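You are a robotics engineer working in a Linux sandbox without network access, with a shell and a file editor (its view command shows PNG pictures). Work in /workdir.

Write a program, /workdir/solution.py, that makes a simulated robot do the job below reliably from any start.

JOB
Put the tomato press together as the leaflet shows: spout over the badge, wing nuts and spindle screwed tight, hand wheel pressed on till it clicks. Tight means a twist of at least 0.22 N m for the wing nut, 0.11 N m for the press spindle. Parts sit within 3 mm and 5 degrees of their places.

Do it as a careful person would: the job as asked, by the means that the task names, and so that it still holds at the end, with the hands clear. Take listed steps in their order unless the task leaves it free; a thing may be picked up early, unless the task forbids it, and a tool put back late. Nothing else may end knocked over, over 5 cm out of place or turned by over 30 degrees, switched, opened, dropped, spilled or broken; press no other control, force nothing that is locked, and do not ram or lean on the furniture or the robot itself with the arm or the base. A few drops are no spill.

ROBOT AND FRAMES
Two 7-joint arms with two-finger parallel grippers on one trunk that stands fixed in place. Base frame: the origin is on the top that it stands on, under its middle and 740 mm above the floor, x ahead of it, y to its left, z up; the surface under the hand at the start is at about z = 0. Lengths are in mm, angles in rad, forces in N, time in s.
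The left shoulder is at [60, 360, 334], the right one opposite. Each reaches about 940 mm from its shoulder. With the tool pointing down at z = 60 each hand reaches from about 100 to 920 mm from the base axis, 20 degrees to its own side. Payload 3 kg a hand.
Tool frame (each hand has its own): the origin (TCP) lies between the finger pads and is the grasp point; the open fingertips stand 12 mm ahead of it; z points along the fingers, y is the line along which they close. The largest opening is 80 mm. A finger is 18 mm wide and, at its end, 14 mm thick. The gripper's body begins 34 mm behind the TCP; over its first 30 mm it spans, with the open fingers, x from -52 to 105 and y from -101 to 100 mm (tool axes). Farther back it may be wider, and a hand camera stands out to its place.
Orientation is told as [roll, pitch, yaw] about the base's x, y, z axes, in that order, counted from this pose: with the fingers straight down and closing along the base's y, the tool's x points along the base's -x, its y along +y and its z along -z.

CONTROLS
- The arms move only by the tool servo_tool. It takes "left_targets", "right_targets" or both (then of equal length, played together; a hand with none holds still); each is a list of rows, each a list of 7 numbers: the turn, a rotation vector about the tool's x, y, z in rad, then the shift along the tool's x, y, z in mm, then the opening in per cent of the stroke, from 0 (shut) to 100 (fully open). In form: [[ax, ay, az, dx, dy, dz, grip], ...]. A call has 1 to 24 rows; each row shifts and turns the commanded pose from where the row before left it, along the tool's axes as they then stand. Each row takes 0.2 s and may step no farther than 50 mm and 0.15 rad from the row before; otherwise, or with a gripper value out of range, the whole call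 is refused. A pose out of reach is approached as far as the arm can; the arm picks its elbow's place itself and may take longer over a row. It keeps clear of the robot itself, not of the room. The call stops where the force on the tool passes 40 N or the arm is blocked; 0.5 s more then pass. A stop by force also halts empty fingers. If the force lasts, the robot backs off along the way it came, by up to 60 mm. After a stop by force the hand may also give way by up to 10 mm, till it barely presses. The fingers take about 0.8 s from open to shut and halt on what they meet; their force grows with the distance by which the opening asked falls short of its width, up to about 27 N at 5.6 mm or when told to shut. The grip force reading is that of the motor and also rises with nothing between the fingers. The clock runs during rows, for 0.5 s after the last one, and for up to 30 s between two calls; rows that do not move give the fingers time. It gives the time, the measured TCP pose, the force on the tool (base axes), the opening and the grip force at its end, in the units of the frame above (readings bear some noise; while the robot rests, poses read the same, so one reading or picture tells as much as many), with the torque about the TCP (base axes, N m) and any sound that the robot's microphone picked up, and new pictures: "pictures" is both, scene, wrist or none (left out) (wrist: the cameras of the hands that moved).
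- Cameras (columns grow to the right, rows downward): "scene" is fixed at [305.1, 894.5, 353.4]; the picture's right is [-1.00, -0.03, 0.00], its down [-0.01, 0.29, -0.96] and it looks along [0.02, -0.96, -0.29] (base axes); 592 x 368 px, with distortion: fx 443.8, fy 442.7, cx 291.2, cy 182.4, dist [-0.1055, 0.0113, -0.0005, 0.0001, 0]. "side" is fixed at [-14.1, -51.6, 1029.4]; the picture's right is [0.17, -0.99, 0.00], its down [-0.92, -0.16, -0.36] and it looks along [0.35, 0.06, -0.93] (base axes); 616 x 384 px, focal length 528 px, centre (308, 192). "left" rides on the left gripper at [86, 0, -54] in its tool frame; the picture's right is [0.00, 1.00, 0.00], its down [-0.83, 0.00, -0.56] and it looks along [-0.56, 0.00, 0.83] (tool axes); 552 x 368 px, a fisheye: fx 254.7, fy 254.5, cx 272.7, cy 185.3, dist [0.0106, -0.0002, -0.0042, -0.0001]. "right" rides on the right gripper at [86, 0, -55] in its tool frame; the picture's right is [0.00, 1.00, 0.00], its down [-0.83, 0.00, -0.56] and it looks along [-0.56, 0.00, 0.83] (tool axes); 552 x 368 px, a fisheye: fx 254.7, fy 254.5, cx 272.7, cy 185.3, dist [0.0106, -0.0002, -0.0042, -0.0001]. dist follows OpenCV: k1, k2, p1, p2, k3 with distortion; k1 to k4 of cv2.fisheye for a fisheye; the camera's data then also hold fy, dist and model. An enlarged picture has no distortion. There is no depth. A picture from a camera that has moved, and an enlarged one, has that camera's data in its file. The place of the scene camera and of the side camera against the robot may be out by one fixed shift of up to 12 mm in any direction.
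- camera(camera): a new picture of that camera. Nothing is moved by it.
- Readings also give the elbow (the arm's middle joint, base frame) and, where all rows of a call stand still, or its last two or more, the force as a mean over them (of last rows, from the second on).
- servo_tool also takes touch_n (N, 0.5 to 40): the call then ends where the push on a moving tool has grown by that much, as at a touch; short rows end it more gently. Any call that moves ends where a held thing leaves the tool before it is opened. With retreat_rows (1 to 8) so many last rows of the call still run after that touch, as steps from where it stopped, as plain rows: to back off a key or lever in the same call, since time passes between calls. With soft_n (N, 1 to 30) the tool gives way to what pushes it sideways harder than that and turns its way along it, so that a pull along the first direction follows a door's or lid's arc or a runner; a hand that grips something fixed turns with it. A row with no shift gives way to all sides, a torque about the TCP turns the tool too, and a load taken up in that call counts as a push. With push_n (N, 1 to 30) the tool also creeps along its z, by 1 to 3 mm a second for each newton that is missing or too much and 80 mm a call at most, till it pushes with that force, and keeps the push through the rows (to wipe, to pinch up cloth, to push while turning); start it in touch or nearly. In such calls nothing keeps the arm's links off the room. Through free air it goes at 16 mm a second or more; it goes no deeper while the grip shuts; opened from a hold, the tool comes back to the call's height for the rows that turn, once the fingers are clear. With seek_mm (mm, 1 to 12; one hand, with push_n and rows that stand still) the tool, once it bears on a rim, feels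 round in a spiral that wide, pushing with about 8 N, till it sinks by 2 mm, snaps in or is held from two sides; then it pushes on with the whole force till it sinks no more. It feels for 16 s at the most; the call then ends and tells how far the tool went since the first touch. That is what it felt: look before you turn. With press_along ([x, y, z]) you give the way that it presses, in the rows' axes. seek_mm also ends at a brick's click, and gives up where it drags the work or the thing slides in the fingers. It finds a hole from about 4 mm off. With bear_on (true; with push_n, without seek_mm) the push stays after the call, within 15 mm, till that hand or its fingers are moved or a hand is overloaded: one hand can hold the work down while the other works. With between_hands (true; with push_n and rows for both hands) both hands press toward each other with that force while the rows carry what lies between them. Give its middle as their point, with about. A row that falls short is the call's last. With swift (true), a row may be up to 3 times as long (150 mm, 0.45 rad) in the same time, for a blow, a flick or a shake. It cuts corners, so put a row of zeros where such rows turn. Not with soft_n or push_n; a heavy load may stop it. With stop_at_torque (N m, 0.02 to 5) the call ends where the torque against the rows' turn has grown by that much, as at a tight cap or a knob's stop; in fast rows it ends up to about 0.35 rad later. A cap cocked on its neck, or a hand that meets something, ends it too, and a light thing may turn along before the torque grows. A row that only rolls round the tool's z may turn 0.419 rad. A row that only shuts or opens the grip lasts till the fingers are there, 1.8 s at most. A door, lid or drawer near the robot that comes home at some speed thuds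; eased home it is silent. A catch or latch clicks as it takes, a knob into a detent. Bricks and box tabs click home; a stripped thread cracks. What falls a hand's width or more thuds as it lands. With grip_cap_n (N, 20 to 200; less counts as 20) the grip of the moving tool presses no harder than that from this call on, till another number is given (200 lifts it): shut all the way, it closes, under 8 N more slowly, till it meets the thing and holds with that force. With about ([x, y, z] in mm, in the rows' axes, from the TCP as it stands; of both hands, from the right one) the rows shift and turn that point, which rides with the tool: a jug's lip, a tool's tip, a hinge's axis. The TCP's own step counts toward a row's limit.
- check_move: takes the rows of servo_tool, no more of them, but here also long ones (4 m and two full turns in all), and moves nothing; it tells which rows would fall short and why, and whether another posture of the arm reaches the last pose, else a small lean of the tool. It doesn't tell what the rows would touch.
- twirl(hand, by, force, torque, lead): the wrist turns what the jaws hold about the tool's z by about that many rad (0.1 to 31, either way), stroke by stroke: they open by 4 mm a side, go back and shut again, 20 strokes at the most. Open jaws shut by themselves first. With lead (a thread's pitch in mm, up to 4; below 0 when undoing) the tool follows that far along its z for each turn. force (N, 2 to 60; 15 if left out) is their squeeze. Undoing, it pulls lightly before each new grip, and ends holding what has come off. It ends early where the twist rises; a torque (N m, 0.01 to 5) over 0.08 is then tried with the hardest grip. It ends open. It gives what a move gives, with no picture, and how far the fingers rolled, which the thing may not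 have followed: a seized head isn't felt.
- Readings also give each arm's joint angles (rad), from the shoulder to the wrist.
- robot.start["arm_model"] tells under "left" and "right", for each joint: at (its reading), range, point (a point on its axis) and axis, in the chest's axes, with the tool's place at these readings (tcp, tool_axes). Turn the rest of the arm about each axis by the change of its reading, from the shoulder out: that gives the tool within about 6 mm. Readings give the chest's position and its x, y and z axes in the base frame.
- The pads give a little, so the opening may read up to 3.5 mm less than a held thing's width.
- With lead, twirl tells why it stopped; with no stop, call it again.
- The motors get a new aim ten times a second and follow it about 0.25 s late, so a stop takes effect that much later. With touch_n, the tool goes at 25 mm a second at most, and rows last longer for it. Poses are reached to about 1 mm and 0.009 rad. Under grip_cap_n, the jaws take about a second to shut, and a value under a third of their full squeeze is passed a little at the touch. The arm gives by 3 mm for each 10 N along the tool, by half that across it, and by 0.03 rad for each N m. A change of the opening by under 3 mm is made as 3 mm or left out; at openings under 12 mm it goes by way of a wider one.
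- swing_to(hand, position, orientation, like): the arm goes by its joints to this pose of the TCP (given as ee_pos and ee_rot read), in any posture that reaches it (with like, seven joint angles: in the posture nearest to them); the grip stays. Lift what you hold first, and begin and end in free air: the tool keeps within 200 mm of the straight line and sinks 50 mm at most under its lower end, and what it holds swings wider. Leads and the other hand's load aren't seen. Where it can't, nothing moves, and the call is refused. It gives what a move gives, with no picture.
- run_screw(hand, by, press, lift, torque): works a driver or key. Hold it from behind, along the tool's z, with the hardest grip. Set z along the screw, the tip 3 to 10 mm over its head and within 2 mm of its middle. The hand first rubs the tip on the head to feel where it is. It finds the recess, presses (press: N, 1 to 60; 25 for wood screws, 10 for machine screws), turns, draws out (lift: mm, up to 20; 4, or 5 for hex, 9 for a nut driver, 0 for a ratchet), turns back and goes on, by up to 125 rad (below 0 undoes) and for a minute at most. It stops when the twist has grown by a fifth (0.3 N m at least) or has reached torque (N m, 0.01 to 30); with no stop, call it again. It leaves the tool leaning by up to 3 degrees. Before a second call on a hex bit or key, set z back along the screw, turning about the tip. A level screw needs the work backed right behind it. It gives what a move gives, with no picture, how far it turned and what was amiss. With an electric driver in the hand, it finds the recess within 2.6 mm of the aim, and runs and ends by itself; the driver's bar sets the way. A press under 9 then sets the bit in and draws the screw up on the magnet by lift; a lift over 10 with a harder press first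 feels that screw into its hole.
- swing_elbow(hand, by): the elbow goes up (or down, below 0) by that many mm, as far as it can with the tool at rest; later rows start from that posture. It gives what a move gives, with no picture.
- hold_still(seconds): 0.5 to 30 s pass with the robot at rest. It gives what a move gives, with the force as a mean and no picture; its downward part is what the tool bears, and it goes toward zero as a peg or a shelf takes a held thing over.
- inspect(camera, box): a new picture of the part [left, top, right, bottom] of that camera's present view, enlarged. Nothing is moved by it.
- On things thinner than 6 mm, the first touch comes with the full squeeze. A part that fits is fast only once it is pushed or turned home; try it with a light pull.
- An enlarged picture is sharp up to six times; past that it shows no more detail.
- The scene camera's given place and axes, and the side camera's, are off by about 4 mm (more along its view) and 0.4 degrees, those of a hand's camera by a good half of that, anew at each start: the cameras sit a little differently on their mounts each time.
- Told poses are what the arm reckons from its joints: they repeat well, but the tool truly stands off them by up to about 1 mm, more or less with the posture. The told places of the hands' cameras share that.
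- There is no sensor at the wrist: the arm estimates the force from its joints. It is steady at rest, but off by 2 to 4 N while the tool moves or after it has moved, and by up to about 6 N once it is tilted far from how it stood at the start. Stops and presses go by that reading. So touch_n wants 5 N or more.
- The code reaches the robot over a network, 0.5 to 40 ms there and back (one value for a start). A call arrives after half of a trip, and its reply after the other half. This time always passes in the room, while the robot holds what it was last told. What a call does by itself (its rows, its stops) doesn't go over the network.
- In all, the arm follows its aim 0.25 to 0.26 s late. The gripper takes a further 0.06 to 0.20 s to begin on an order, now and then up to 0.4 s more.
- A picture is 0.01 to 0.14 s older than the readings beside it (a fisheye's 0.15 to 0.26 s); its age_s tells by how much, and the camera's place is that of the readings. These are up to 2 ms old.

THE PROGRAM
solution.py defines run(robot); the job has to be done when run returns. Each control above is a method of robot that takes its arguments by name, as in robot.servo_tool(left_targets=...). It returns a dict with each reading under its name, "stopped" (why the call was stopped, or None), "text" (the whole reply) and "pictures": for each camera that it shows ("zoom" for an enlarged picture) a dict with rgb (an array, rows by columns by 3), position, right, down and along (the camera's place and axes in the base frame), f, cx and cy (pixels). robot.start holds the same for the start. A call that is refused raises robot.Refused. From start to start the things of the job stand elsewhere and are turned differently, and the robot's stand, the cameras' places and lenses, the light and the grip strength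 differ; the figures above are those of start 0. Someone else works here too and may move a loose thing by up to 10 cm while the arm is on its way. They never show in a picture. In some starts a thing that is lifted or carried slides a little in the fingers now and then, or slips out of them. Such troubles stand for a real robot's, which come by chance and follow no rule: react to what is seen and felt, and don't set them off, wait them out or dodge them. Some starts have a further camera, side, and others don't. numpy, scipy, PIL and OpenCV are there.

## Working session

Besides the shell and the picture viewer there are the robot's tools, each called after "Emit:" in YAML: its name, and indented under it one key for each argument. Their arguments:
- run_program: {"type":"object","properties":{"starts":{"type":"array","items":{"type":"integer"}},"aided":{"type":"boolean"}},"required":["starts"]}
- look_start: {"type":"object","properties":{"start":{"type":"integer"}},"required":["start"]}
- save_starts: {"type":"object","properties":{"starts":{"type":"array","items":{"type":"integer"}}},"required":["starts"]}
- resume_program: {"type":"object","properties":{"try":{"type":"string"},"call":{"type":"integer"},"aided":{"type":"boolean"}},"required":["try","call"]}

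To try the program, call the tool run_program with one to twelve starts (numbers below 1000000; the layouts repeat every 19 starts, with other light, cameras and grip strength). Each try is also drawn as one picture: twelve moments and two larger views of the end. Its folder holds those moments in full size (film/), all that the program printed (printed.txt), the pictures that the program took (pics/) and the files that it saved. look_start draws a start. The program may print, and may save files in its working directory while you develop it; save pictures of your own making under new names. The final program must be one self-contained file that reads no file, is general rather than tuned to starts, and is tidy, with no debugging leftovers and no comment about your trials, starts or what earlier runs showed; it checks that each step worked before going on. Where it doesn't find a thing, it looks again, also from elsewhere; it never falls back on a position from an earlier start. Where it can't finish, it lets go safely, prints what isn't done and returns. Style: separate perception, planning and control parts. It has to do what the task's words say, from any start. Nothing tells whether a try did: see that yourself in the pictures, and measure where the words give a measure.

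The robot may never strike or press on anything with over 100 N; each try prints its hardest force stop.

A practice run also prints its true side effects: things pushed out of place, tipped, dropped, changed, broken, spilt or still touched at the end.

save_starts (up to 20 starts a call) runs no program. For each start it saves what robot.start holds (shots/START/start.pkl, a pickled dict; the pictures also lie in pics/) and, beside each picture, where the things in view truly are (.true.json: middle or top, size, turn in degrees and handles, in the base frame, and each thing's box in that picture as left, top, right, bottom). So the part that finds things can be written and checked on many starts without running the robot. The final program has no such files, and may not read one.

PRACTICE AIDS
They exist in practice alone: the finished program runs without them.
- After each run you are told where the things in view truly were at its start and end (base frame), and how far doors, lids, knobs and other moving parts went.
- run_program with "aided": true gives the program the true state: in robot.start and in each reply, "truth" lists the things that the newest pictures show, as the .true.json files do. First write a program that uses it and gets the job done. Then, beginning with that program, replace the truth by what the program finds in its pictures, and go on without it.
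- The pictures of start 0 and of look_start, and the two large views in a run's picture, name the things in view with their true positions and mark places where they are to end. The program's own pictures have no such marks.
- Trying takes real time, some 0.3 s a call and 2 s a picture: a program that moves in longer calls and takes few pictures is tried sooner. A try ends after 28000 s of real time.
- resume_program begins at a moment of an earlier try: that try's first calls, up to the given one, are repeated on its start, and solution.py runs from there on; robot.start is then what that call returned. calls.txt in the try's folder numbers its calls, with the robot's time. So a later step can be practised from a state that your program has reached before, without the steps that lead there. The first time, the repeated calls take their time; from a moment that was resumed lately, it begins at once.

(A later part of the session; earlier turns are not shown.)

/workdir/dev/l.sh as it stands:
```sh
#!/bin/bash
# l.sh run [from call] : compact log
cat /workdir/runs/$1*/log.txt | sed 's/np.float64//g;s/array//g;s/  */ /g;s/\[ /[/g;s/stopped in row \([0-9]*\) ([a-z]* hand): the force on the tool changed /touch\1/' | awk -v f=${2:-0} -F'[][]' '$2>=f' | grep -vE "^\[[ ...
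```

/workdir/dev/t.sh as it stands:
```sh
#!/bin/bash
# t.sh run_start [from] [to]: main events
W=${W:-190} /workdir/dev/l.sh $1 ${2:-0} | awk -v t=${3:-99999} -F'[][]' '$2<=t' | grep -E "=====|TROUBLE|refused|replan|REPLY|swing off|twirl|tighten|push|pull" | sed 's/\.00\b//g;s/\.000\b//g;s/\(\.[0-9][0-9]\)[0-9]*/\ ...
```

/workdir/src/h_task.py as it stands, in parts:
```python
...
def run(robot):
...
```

```bash
cd /workdir; dev/t.sh 037_start43 50 | grep -v "twirl" | head -36; cat dev/fake.py dev/f1.py dev/truth.py
```

```text
[56] ===== basin left [473.03 378.06 21] 0.25 10 0.62 True 22 22 0
[77] TROUBLE the basin slipped out of the fingers
[109] ===== basin left [472.87 377.11 21] 0.25 10 0.63 True 22 22 0
[157] ===== disc left [257.30 414.77 18.85] 30.00 23.60 5.49 [350 384.25 8] 35.60 35.60 0
[192] ===== disc left [350 384.25 19.15] 0.25 23.60 2.41 True 35.60 35.60 0
[244] ===== drum left [387.96 234.14 41] 0.25 3 0.52 True 15 15 0
[286] ===== plate right [270.38 259.45 40] 0.25 23.60 0.97 True 35.60 35.60 0
[339] ===== button left [292.02 -320.48 14.90] 0.25 24 1.77 True 36 36 0
[386] ===== sleeve left [361.79 -100.47 63] 0.25 20 1.22 True 32 32 0
[420] ===== sleeve left held 1.05 19.90 0.09 True 19.90 31.90 0
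[432] ===== sleeve left held 0.82 19.90 1.08 True 19.90 31.90 0
[467] ===== sleeve right [361.95 -155.44 63] 0.25 20 1.73 True 32 32 0
[522] ===== crossbar right [473.13 -257.88 17.68] 0.25 32 0.94 True 44 44 0
[577] ===== washer left [271.67 -95.77 17.50] 0.25 22 1.29 True 34 34 0
[620] ===== washer right [271.65 -145.48 17.50] 15.00 22 1.79 True 34 34 5
[633] TROUBLE the fingers met something on their way to the washer
[665] ===== washer right [271.96 -145.48 17.50] 15.00 22 1.95 True 34 34 5
[710] ===== nut left [255.02 -254.26 16.34] 88.01 40.75 5.13 True 52.75 52.75 0
[756] ===== fasten nut 7.60 right 2.42 [-0.51 0.69 1.43 2.35 -0.91 0.92 -2.89]
[794] ===== fasten nut 0 left 0.88 [-0.77 0.54 1.53 2.52 -0.82 0.78 0.75]
[807] replan [-3.73 1.09 -0.19] 0.00
[807] ===== fasten nut 0.15 left 0.89 [-0.78 0.54 1.55 2.54 -0.82 0.78 0.75]
[840] tighten [0 0.12 0.19 0.18 -0.02 0.09 0.07 0.03 0.20 0.06 0.16 0.21 0.13 0.11 0.15 0.13 0.20 0.47 0.65 0.53 0.63 0.83] 19.30
[852] TROUBLE no way was found to take the nut to its place
[886] TROUBLE no way was found to take the nut to its place
[917] TROUBLE no way was found to take the nut to its place
[950] TROUBLE no way was found to take the nut to its place
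[981] TROUBLE no way was found to take the nut to its place
[1014] TROUBLE no way was found to take the nut to its place
[1045] TROUBLE no way was found to take the nut to its place
[1078] TROUBLE no way was found to take the nut to its place
[1109] TROUBLE no way was found to take the nut to its place
import pickle,json,glob
class Fake:
    class Refused(Exception): pass
    def __init__(s,n):
        s.start=pickle.load(open(f'/workdir/shots/{n}/start.pkl','rb'))
        s.start['truth']=max((json.load(open(f))['things'] for f in glob.glob(f'/workdir/shots/{n}/pics/*.true.json')),key=len)
        s.K={k:Kinematics(k,s.start) for k in SIDES};s.q={k:np.array(s.start[k+'_joint angles']) for k in SIDES};s.gap={k:80. for k in SIDES};s.n=0;s.zooms=0
    def rep(s,stop=None):
        s.n+=1;r={'stopped':stop,'text':'','t':s.n}
        for k in SIDES:
            T=s.K[k].tool(s.q[k]);r.update({k+'_ee_pos':T[:3,3],k+'_ee_rot':angles_of(T),k+'_joint angles':s.q[k],k+'_finger_gap':s.gap[k],k+'_finger_force':0,k+'_ft_force':[0,0,0],k+'_torque':[0,0,0]})
        return r
    def swing_to(s,hand,position,orientation,like):
        s.q[hand]=np.array(like);return s.rep()
    def servo_tool(s,**kw):
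        for k in SIDES:
            T=s.K[k].tool(s.q[k]);rows=kw.get(k+'_targets',[]);assert len(rows)<=24
            for r in rows:
                assert np.linalg.norm(r[3:6])<=50 and (np.linalg.norm(r[:3])<=.15 or (abs(r[2])<.419 and not r[0] and not r[1])),r
                T=T@shift(*r[3:6])@turn(r[:3]);q=s.K[k].follow(s.q[k],T)
                if q is None or s.K[k].slack(q)<0: return s.rep('out of reach')
                s.q[k]=q;s.gap[k]=r[6]*.8
        return s.rep()
    def hold_still(s,**k): return s.rep()
    def inspect(s,camera,box):
        s.zooms+=1;r=s.rep();T=s.K[camera].tool(s.q[camera])@CAMERA_MOUNT
        r['pictures']={'zoom':dict(rgb=np.zeros((60,60,3),np.uint8),position=T[:3,3],right=T[:3,0],down=T[:3,1],along=T[:3,2],f=60.,cx=30,cy=30)};return r
    camera=hold_still
import sys,os,time
os.makedirs('/tmp/f',exist_ok=True);os.chdir('/tmp/f')
exec(open('/workdir/solution.py').read());exec(open('/workdir/dev/fake.py').read())
Arm.calibrate=lambda s:True
for n in map(int,sys.argv[1:]):
    t=time.time();f=Fake(n);run(f);print(n,f.n,f.zooms,round(time.time()-t))
NAMES={'press base':'base','juice basin':'basin','draining disc':'disc','pierced drum':'drum','pressing plate':'plate','thrust button':'button','press crossbar':'crossbar','column sleeve':'sleeve','washer':'washer','wing nut':'nut','press spindle':'spindle','hand wheel':'wheel','press leaflet':'leaflet'}
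def truth_scene(things):
    sc=Scene()
    for t in things:
        k=NAMES.get(t['name'])
        if not k: continue
        yaw=math.radians(t['yaw']+(90 if k=='leaflet' else 0))
        b=Body(k,shift(*t['centre'])@rot_z(yaw)@rot_x(math.radians(t['tilt']))@shift(*-SHAPES[k].middle))
        (sc.built if k=='base' else sc.others if k=='leaflet' else sc.loose).append(b)
    s=sorted((b.middle for b in sc.loose if b.kind=='sleeve'),key=lambda p:-p[1])
    w=sorted((b.middle for b in sc.loose if b.kind=='washer'),key=lambda p:-p[1])
    d=s[0]+s[1]-w[0]-w[1];a=math.atan2(d[1],d[0])-math.atan2(-15,180)
    peg=shift(s[0][0],s[0][1],0)@rot_z(a)@shift(-20,-100)
    c=np.round(peg[:2,3]/10)*10
    sc.boards=[Body('peg board',peg),Body('drying board',shift(c[0]+3,c[1]+542))]
    sc.walls=(740+c[0]-340,-635+c[1]+250)
    return sc
```

```bash
cd /workdir; W=170 dev/l.sh 037_start39 1143 | awk -F'[][]' '$2<=1212' | grep -v "TRUTH [^w]\|TRUTH wash\|TRUTH white" | sed 's/\.000//g'; grep -E "^(119[5-9]|120[0-9]) " runs/037_start39/moves.txt | cut -c1-200; W=170 dev/l.sh 037_start39 733 | awk -F'[][]' '$2<=770' | grep -v "TRUTH [^w]\|TRUTH wash\|TRUTH white" | sed 's/\.000//g'
```

```text
[1143] press [236.90 47.40 -1.39] 2.845 moved [0.19 -0.38 -1.28] 0.682
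[1143] examine nut [158.23 71.41 156.69] 0 moved [0.00 -0.11 -0.60] 0.758
[1143] CHECK nut [0.27 0.03 0.67] 3.099 0.679
[1143] ===== nut right [311.61 -86.24 16.48] 90 10.5000305 3.326 [384.61 -19.83 9.02] 32.50003 32.50003 0
[1158] examine nut [309.40 -86.31 14.46] 1.557 moved [-2.21 -0.07 -2.01] 0.812
[1159] settle 0 [0.14 -0.23 -0.46] 0.005
[1160] down False [-0.34 0.13 1.06] [0.20 -0.30 6.50]
[1161] TRUTH wing nut 309 -87 16 92 89
[1161] shut 10.600 [-0.50 -0.20 8.00]
[1162] TRUTH wing nut 309 -86 26 92 89
[1163] TRUTH wing nut 309 -87 61 92 89
[1164] TRUTH wing nut 310 -87 61 92 89
[1165] grip nut 10.600 [-0.26 -1.32 -0.16] [0.01 0.03 0.01] 0.739
[1166] TRUTH wing nut 309 -86 190 92 89
[1167] TRUTH wing nut 376 -80 194 94 79
[1168] TRUTH wing nut 418 -50 183 97 77
[1169] TRUTH wing nut 457 3 212 99 73
[1170] TRUTH wing nut 395 -21 202 89 92
[1171] TRUTH wing nut 395 -21 52 89 92
[1173] grip nut 10.600 [-0.25 -1.55 -0.24] [0.01 0.03 0.01] 0.733
[1174] TRUTH wing nut 397 -21 12 89 92
[1175] TRUTH wing nut 397 -20 14 89 91
[1177] TRUTH wing nut 396 -20 13 89 92
[1178] TRUTH wing nut 397 -20 12 89 92
[1179] settle 4 [-0.54 -0.73 0.10] 0.007
[1181] TRUTH wing nut 397 -21 11 89 92
[1182] TRUTH wing nut 397 -21 8 89 92
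[1182] inserted [-0.05 -0.80 0.49] [0.80 -0.40 2.20] [-0.06 0.19 0.12]
[1183] TRUTH wing nut 397 -22 8 89 90
[1183] open 32.300 [0.60 -0.80 1.60]
[1185] ===== nut right [395.00 -19.83 8.48] 92.972 40.446926 5.781 True 52.446926 52.446926 0
[1199] examine nut [394.58 -19.33 7.45] 1.594 moved [-0.42 0.50 -1.03] 0.730
[1200] settle 0 [0.25 -0.41 0.42] 0.006
[1201] down False [0.55 -0.29 1.28] [0.90 -1.50 1.70]
[1202] TRUTH wing nut 396 -21 8 90 90
[1202] shut 39.300 [0.70 -1.00 0.50]
[1203] TRUTH wing nut 397 -20 19 90 90
[1204] TRUTH wing nut 397 -20 112 90 90
[1206] grip nut 39.300 [-0.01 -1.46 -0.12] [0.01 -0.00 0.00] 0.725
[1207] TRUTH wing nut 398 -20 202 90 90
[1208] TRUTH wing nut 266 -32 156 -33 91
[1209] TRUTH wing nut 263 39 60 30 0
[1209] TROUBLE the nut slipped out of the fingers
1195 servo r 4 [393.80 -19.70 118.80] [0.00 0.00 3.12] [ 0.10  0.24  0.66  2.47 -0.32  0.50 -2.10] [-0.10 -0.70  0.00] 52.5   
1196 servo r 3 [433.60   2.30 118.00] [ 0.01 -0.00  3.12] [ 0.13  0.35  0.61  2.31 -0.38  0.57 -2.08] [ 0.10 -1.20  0.90] 52.5   
1199 servo r 3 [393.90 -19.90 118.00] [0.00 0.00 3.12] [ 0.09  0.24  0.66  2.47 -0.32  0.50 -2.09] [ 1.20 -1.20  1.00] 52.5   
1200 servo r 4 [394.20 -18.80  34.30] [0.02 0.02 3.13] [ 0.29  0.48  0.41  2.40 -0.66  0.36 -1.84] [ 0.40 -1.50  0.30] 52.5   
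1201 servo r 11 [395.00 -19.50  14.00] [0.02 0.03 3.13] [ 0.34  0.53  0.36  2.38 -0.72  0.33 -1.79] [ 0.90 -1.50  1.70] 52.1 {'touch_n': 8.0}  
1202 servo r 6 [394.90 -19.70  13.70] [0.02 0.03 3.13] [ 0.33  0.54  0.36  2.38 -0.72  0.32 -1.80] [ 0.70 -1.00  0.50] 39.3   
1203 servo r 4 [395.00 -18.90  24.80] [0.02 0.03 3.13] [ 0.31  0.51  0.39  2.39 -0.69  0.34 -1.82] [-1.10 -1.20 -0.70] 39.3   
1204 servo r 5 [395.40 -19.00 117.60] [0.02 0.03 3.13] [ 0.11  0.25  0.65  2.46 -0.38  0.50 -2.05] [ 0.50 -1.50  0.70] 39.3   
1207 servo r 3 [396.00 -19.10 208.10] [0.02 0.03 3.13] [ 0.03 -0.03  0.77  2.45 -0.02  0.71 -2.31] [ 1.20 -0.90  0.30] 39.3   
1208 swing r 0 [269.80 -32.70 159.60] [0.91 0.02 0.99] [ 0.31  0.08  0.36  2.56  0.94  1.13 -1.01] [ 2.00 -0.30  3.60] 39.3   
1209 swing r 0 [258.00 -12.20 171.00] [0.93 0.43 0.51] [ 0.33  0.03  0.37  2.62  1.18  1.10 -0.50] [ 1.60 -0.30  3.90] 1.7  stopped (right hand): the held thing left the tool; the commanded pose 
[733] ===== fasten nut 7.600 right 2.717 [-0.26 0.73 1.57 2.48 -0.98 0.94 -2.96]
[747] press [239.05 50.61 -0.56] 2.807 moved [-1.93 -0.59 -0.25] 0.658
[747] examine nut [161.78 77.71 164.90] 0 moved [-1.77 -0.50 0.20] 0.780
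[749] settle 1 [0.38 0.31 0.20] 0.010
[750] down False [0.12 0.29 0.40] [-0.30 -0.60 0.60]
[751] TRUTH wing nut 163 78 165 -166 0
[751] shut 40.600 [2.90 -0.10 0.70]
[752] TRUTH wing nut 162 76 163 14 0
[752] twirl [161.20 76.50 170.70] 61.700 {'stopped': None, 'fingers rolled': 9.425, 'strokes': 4}
[753] settle 0 [0.10 -0.40 -0.48] 0.004
[754] TRUTH wing nut 161 75 161 -166 0
[754] twirl [160.70 75.10 168.10] 62.700 {'stopped': None, 'fingers rolled': 9.425, 'strokes': 5}
[755] settle 0 [-0.10 0.30 -0.15] 0.004
[756] TRUTH wing nut 159 71 159 25 0
[756] twirl [156.90 71.60 167.50] 61.700 {'stopped': None, 'fingers rolled': 9.425, 'strokes': 5}
[757] settle 0 [-0.50 0.20 0.07] 0.002
[758] TRUTH wing nut 159 72 159 -103 0
[758] twirl [158.00 72.70 163.30] 14.900 {'stopped': 'the grip shut on nothing', 'fingers rolled': 2.793, 'strokes': 4}
[759] open 53.800 [0.00 -0.50 1.00]
[767] press [235.81 50.51 -0.02] 2.846 moved [-3.24 -0.10 0.54] 0.507
[767] examine nut [157.51 74.17 158.19] 0 moved [-4.08 -3.33 1.35] 0.776
[767] CHECK nut [-0.20 0.15 0.80] -1.502 0.806
[767] ===== fasten nut 0 right 1.169 [-0.24 0.69 1.54 2.50 -0.96 0.89 -2.47]
```

```bash
cd /workdir; cat > dev/slips.py <<'EOF'
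"""slips.py run...: in-hand position of carried parts from truth, to see slides"""
import sys,re,glob,numpy as np
from scipy.spatial.transform import Rotation as R
np.set_printoptions(precision=0,suppress=True)
N={'basin':'juice basin','disc':'draining disc','drum':'pierced drum','plate':'pressing plate','button':'thrust button','crossbar':'press crossbar','sleeve':'column sleeve','washer':'washer','nut':'wing nut','spindle':'press spindle','wheel':'hand wheel'}
for d in sorted(sum([glob.glob('/workdir/runs/'+a+'*') for a in sys.argv[1:]],[])):
    M={}
    for l in open(d+'/moves.txt'):
        p=l.split();a=[np.array(x.split(),float) for x in re.findall(r'\[([-0-9. ]+)\]',l)]
        M[int(p[0])]=(p[1],a[0],R.from_euler('xyz',a[1]).as_matrix()@np.diag([-1,1,-1]),'left the tool' in l)
    kind=None;held=False;out=[];n=0
    for l in open(d+'/log.txt'):
        m=re.match(r'\[(\d+)\] +(.*)',l)
        if not m: continue
        c,t=int(m[1]),m[2]
        if t.startswith('=====') and 'held' not in t: kind=t.split()[1] if 'fasten' not in t else None
        if t.startswith('shut') and kind: held=True;ref=None;c0=c;n+=1;path=0;last=M[c][1]
        if t.startswith(('open','inserted')): held=False
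        if held and t.startswith('TRUTH '+N[kind]) and c in M:
            p=np.array(t[len(N[kind])+7:].split()[:3],float);k,P,Q,lost=M[c]
            if np.linalg.norm(p-P)>70 and not lost: continue
            path=sum(np.linalg.norm(M[b][1]-M[a][1]) for a,b in zip(*[(lambda L:L[s])([x for x in sorted(M) if c0<=x<=c]) for s in (slice(0,-1),slice(1,None))]))
            rel=(p-P)@Q
            if ref is None or c<=c0+1: ref=rel;continue
            if lost: out.append(f'{kind} LOST@{c}(+{c-c0}) {k} path{path:.0f}');held=False
            elif np.linalg.norm(rel-ref)>2.6: out.append(f'{kind}@{c}(+{c-c0}) {k} path{path:.0f} d{rel-ref} down{-Q[2]*10}');ref=rel
    print(d[14:],n,'carries');[print('   ',o) for o in out]
EOF
python3 dev/slips.py 024 025 026 034 035 036 037
```

```text
024_start23 7 carries
    button@348(+24) servo path687 d[ 2. -2.  3.] down[9. 0. 5.]
025_start23 4 carries
    sleeve@397(+24) servo path804 d[-3.  1.  1.] down[-0. -0. 10.]
    crossbar@500(+23) servo path999 d[-0. -1.  4.] down[-0. -0. 10.]
026_start23 2 carries
034_start23 17 carries
    disc LOST@126(+2) servo path46
    nut LOST@709(+7) swing path422
    nut@942(+51) servo path5433 d[-21.  -8.   5.] down[-5. -0.  9.]
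    nut LOST@1001(+59) swing path5065
035_start23 3 carries
036_start23 3 carries
    spindle@905(+13) servo path565 d[2. 1. 0.] down[8. 0. 6.]
    spindle@924(+32) servo path1186 d[ 2. -1.  2.] down[8. 0. 6.]
037_start38 11 carries
037_start39 14 carries
    nut LOST@1209(+7) swing path357
037_start41 9 carries
037_start43 13 carries
    basin LOST@77(+2) servo path44
```

```bash
cd /workdir; grep -E "^(81[6-9]|820|85[89]|89[89]|69[0-3]) " runs/037_start38/moves.txt | cut -c1-260; grep -h refused runs/0[23]*/log.txt | cut -c1-150 | head -20; grep -E "^(15[6-9]|16[0-3]) " runs/037_start39/moves.txt | cut -c1-200;  grep -E "^(85[4-9]) " runs/037_start39/moves.txt | cut -c1-200
```

```text
691 swing l 0 [ 258.60 -273.60   86.20] [ 0.03 -0.04  2.70] [ 0.96  0.71  0.33  1.74 -0.24  0.74 -2.19] [-0.30  0.30 -0.50] 52.7   
693 servo l 3 [ 238.00 -287.90   73.60] [ 0.04 -0.02  2.44] [ 0.96  0.76  0.37  1.71 -0.32  0.73 -2.36] [ 0.10 -0.10 -0.10] 52.7   
816 swing l 0 [472.00 402.70 406.80] [0.31 0.09 0.09] [-0.29 -0.40  0.28  2.28 -0.20  1.36  0.10] [-0.50  1.60  0.70] 52.7   
817 swing l 0 [387.60 -68.60 244.40] [ 0.26  0.11 -1.02] [ 0.29  0.17  0.73  2.12 -0.44  1.04  0.23] [ 0.50  0.60 -0.50] 52.7   
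818 swing l 0 [ 228.70 -293.10  196.30] [ 0.00  0.00 -0.81] [ 0.70  0.67  0.75  1.66 -0.52  1.03  0.81] [-0.90  0.50  0.20] 52.7   
819 servo l 14 [ 228.90 -292.40  118.20] [ 0.00  0.00 -0.81] [ 0.75  0.78  0.67  1.68 -0.59  0.89  0.85] [-0.40 -1.10  0.40] 52.7 {'touch_n': 15.0}  
820 servo l 3 [ 229.10 -292.20  208.10] [ 0.00 -0.00 -0.81] [ 0.70  0.64  0.74  1.67 -0.49  1.03  0.80] [-0.80  0.20 -0.60] 52.7   
858 swing l 0 [ 227.50 -290.70  196.10] [ 0.01  0.00 -0.81] [ 0.73  0.64  0.70  1.68 -0.48  1.00  0.80] [ 0.50  0.60 -0.90] 52.7   
859 servo l 13 [ 227.50 -291.10  118.50] [-0.00  0.00 -0.81] [ 0.78  0.76  0.63  1.70 -0.55  0.87  0.84] [-0.90  0.50  1.50] 52.7 {'touch_n': 15.0}  
898 swing l 0 [ 227.90 -290.60  195.90] [ 0.01  0.00 -0.80] [ 0.72  0.65  0.72  1.68 -0.50  1.01  0.81] [-1.00  0.80  0.10] 52.7   
899 servo l 13 [ 227.20 -291.60  119.00] [-0.00  0.00 -0.80] [ 0.77  0.76  0.65  1.69 -0.57  0.88  0.85] [ 0.40  0.80 -0.20] 52.7 {'touch_n': 15.0}  
[721] refused right [ 0.65  0.04  0.44  2.99 -0.43  0.82 -0.06] [ 0.07 -0.08  0.08  2.45  0.50  1.53 -2.70] it found no way there; nothing moved
[688] refused left [ 0.76  0.54  0.36  1.86 -0.11  0.87 -1.30] [ 1.02  0.77  0.33  1.70 -0.30  0.70 -2.48]
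[690] refused left [ 0.88  0.66  0.36  1.78 -0.21  0.78 -1.88] [ 1.02  0.77  0.33  1.70 -0.30  0.70 -2.48]
[692] refused left [ 0.96  0.71  0.33  1.74 -0.24  0.74 -2.19] [ 1.02  0.77  0.33  1.70 -0.30  0.70 -2.48]
[734] refused left [ 0.59  0.44  0.21  1.90 -0.21  0.93  0.49] [ 1.08  0.76  0.26  1.70 -0.27  0.72  0.67]
[736] refused left [ 0.83  0.60  0.24  1.80 -0.24  0.83  0.58] [ 1.08  0.76  0.26  1.70 -0.27  0.72  0.67]
[776] refused left [ 0.43  0.35  0.40  1.95 -0.36  1.02  0.58] [ 0.90  0.81  0.47  1.68 -0.49  0.77  0.81]
[778] refused left [ 0.68  0.58  0.42  1.81 -0.42  0.90  0.69] [ 0.90  0.81  0.47  1.68 -0.49  0.77  0.81]
[938] refused left [ 0.38  0.31  0.38  1.96 -0.37  0.98 -1.65] [ 0.91  0.80  0.46  1.70 -0.48  0.76 -2.34]
[940] refused left [ 0.63  0.56  0.43  1.83 -0.43  0.87 -1.99] [ 0.91  0.80  0.46  1.70 -0.48  0.76 -2.34]
[208] refused left [-0.90 -0.26  1.25  2.37 -0.64  1.09 -0.67] [-1.04  0.01  1.86  2.38 -0.97  0.87 -1.00]
156 servo l 1 [349.30 383.30  51.30] [ 0.00  0.00 -0.51] [ 1.42  0.41 -1.13  2.89  1.38  0.37 -1.55] [ 3.00 -0.60  1.80] 35.3   
157 servo l 12 [349.30 383.10  28.70] [ 0.00  0.00 -0.51] [ 1.29  0.51 -0.97  2.83  1.56  0.41 -1.68] [ 2.00 -0.70  0.70] 35.3 {'touch_n': 8.0}  
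158 servo l 6 [349.20 383.10  28.70] [ 0.00  0.00 -0.51] [ 1.29  0.51 -0.97  2.83  1.56  0.41 -1.68] [ 2.00 -0.70  1.00] 23.4   
159 servo l 4 [348.90 383.30  40.40] [ 0.00  0.00 -0.51] [ 1.34  0.45 -1.03  2.86  1.48  0.39 -1.62] [ 2.10 -1.70  0.10] 23.4   
160 servo l 2 [349.00 383.50  75.20] [ 0.00  0.00 -0.51] [ 1.71  0.33 -1.45  2.95  1.15  0.36 -1.37] [ 1.70 -0.10 -0.70] 23.4   
163 servo l 4 [348.10 382.50 204.80] [ 0.00  0.00 -0.51] [ 2.27  0.94 -2.17  2.96  0.88  1.04 -1.22] [ 1.80 -0.20  0.60] 23.4   
856 servo r 1 [156.80  72.20 208.20] [-0.00  0.00  1.94] [ 0.18 -0.29  1.19  2.55  0.39  0.75 -0.88] [ 0.70 -1.30  1.20] 30.7   
857 servo r 2 [156.20  71.60 248.10] [-0.00  0.00  1.94] [ 0.28 -0.39  1.07  2.51  0.45  0.89 -0.93] [-0.70 -0.70  0.30] 30.7 {'touch_n': 15.0}  
858 servo r 2 [156.20  71.40 288.70] [-0.00  0.00  1.94] [ 0.33 -0.47  0.98  2.46  0.45  1.01 -0.94] [ 0.00 -1.20  0.80] 30.7 {'touch_n': 15.0}  
859 servo r 2 [155.90  71.00 328.30] [-0.00  0.00  1.94] [ 0.35 -0.53  0.92  2.40  0.46  1.13 -0.96] [-0.50 -0.60 -0.40] 30.7 {'touch_n': 15.0}  
```

View /workdir/runs/037_start38/film.png

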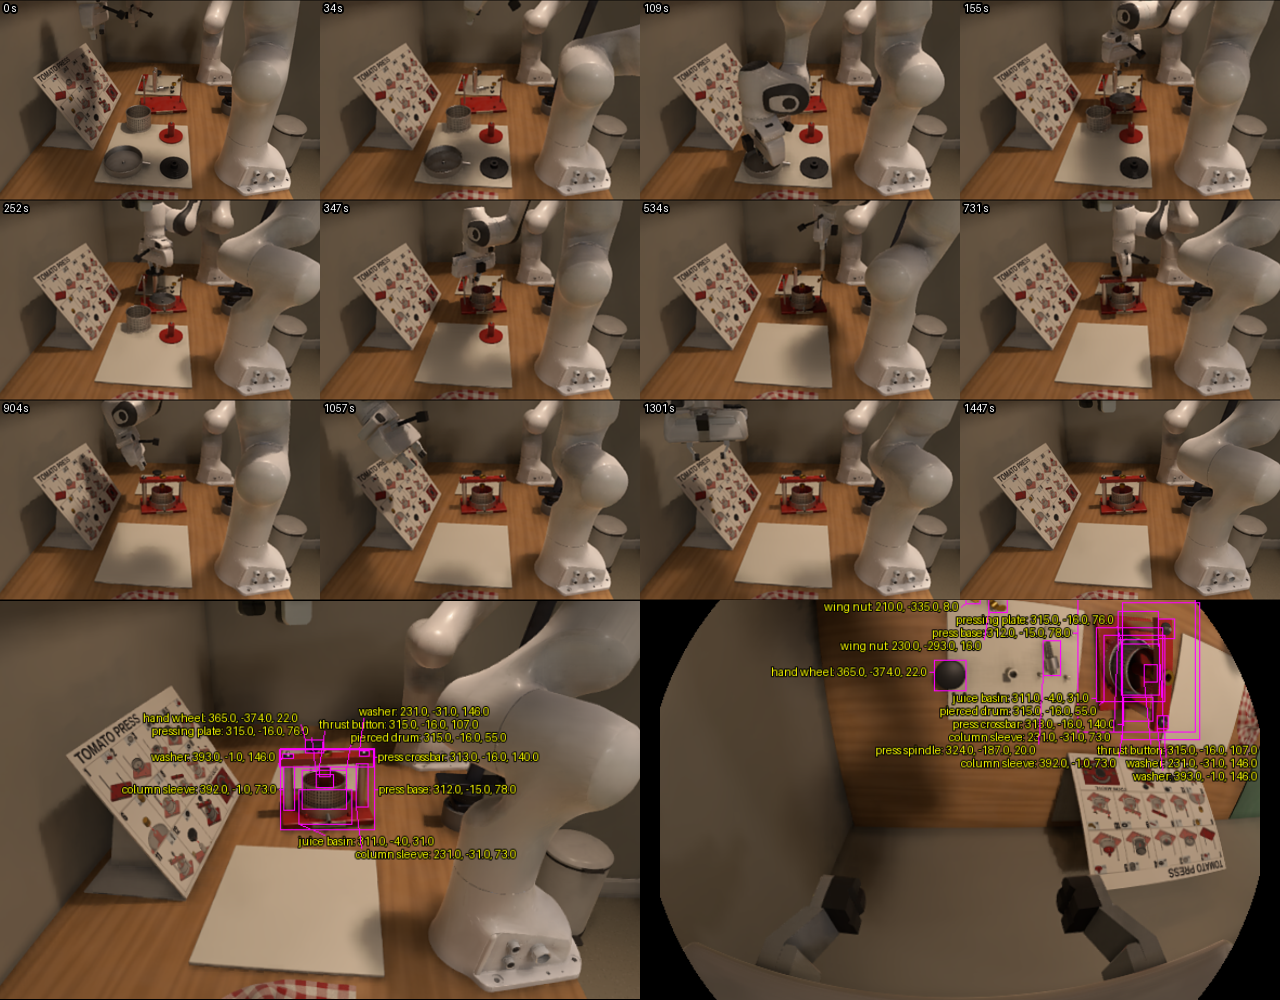

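```bash
cd /workdir; wc -l src/*; ls dev runs | head -100
```

```text
   254 src/a_geometry.py
   120 src/b_parts.py
   150 src/c_robot.py
   268 src/d_vision.py
    68 src/e_ascene.py
   316 src/e_bsearch.py
   288 src/e_planning.py
   378 src/e_zgrasps.py
   207 src/f_control.py
   381 src/g_skills.py
   170 src/h_task.py
  2600 total
dev:
aid.py
c1.py
c2.py
c3.py
c4.py
c5.py
f1.py
fake.py
found21.pkl
found23.pkl
found25.pkl
found26.pkl
found28.pkl
found30.pkl
found32.pkl
found33.pkl
found35.pkl
found36.pkl
g1.py
g2.py
l.sh
lib0.py
log.py
m1.py
m2.py
m3.py
m4.py
m5.py
mk.py
p1.py
p2.py
p3.py
p4.py
p5.py
par.sh
poses.pkl
r1.py
s1.py
s2.py
s3.py
slips.py
sub.py
sv.py
t.sh
truth.py
util.py
v1.py
vis.py
x1.py
x2.py
x3.py
x4.py
x5.py
y1.py
y2.py
y3.py
y4.py
y5.py
z1.py
z2.py
z3.py
z4.py
z5.py

runs:
002_start0
003_start0
004_start0
005_start0
006_start0
007_start0
008_start0
009_start0
010_start4
010_start7
011_start4
011_start7
012_start15
012_start9
013_start0
014_start0
015_start0
016_start0
017_start0
017_start8
018_start8
019_start21
019_start28
020_start21
020_start23
020_start25
020_start26
020_start28
020_start30
020_start32
020_start33
020_start35
020_start36
021_start23
```

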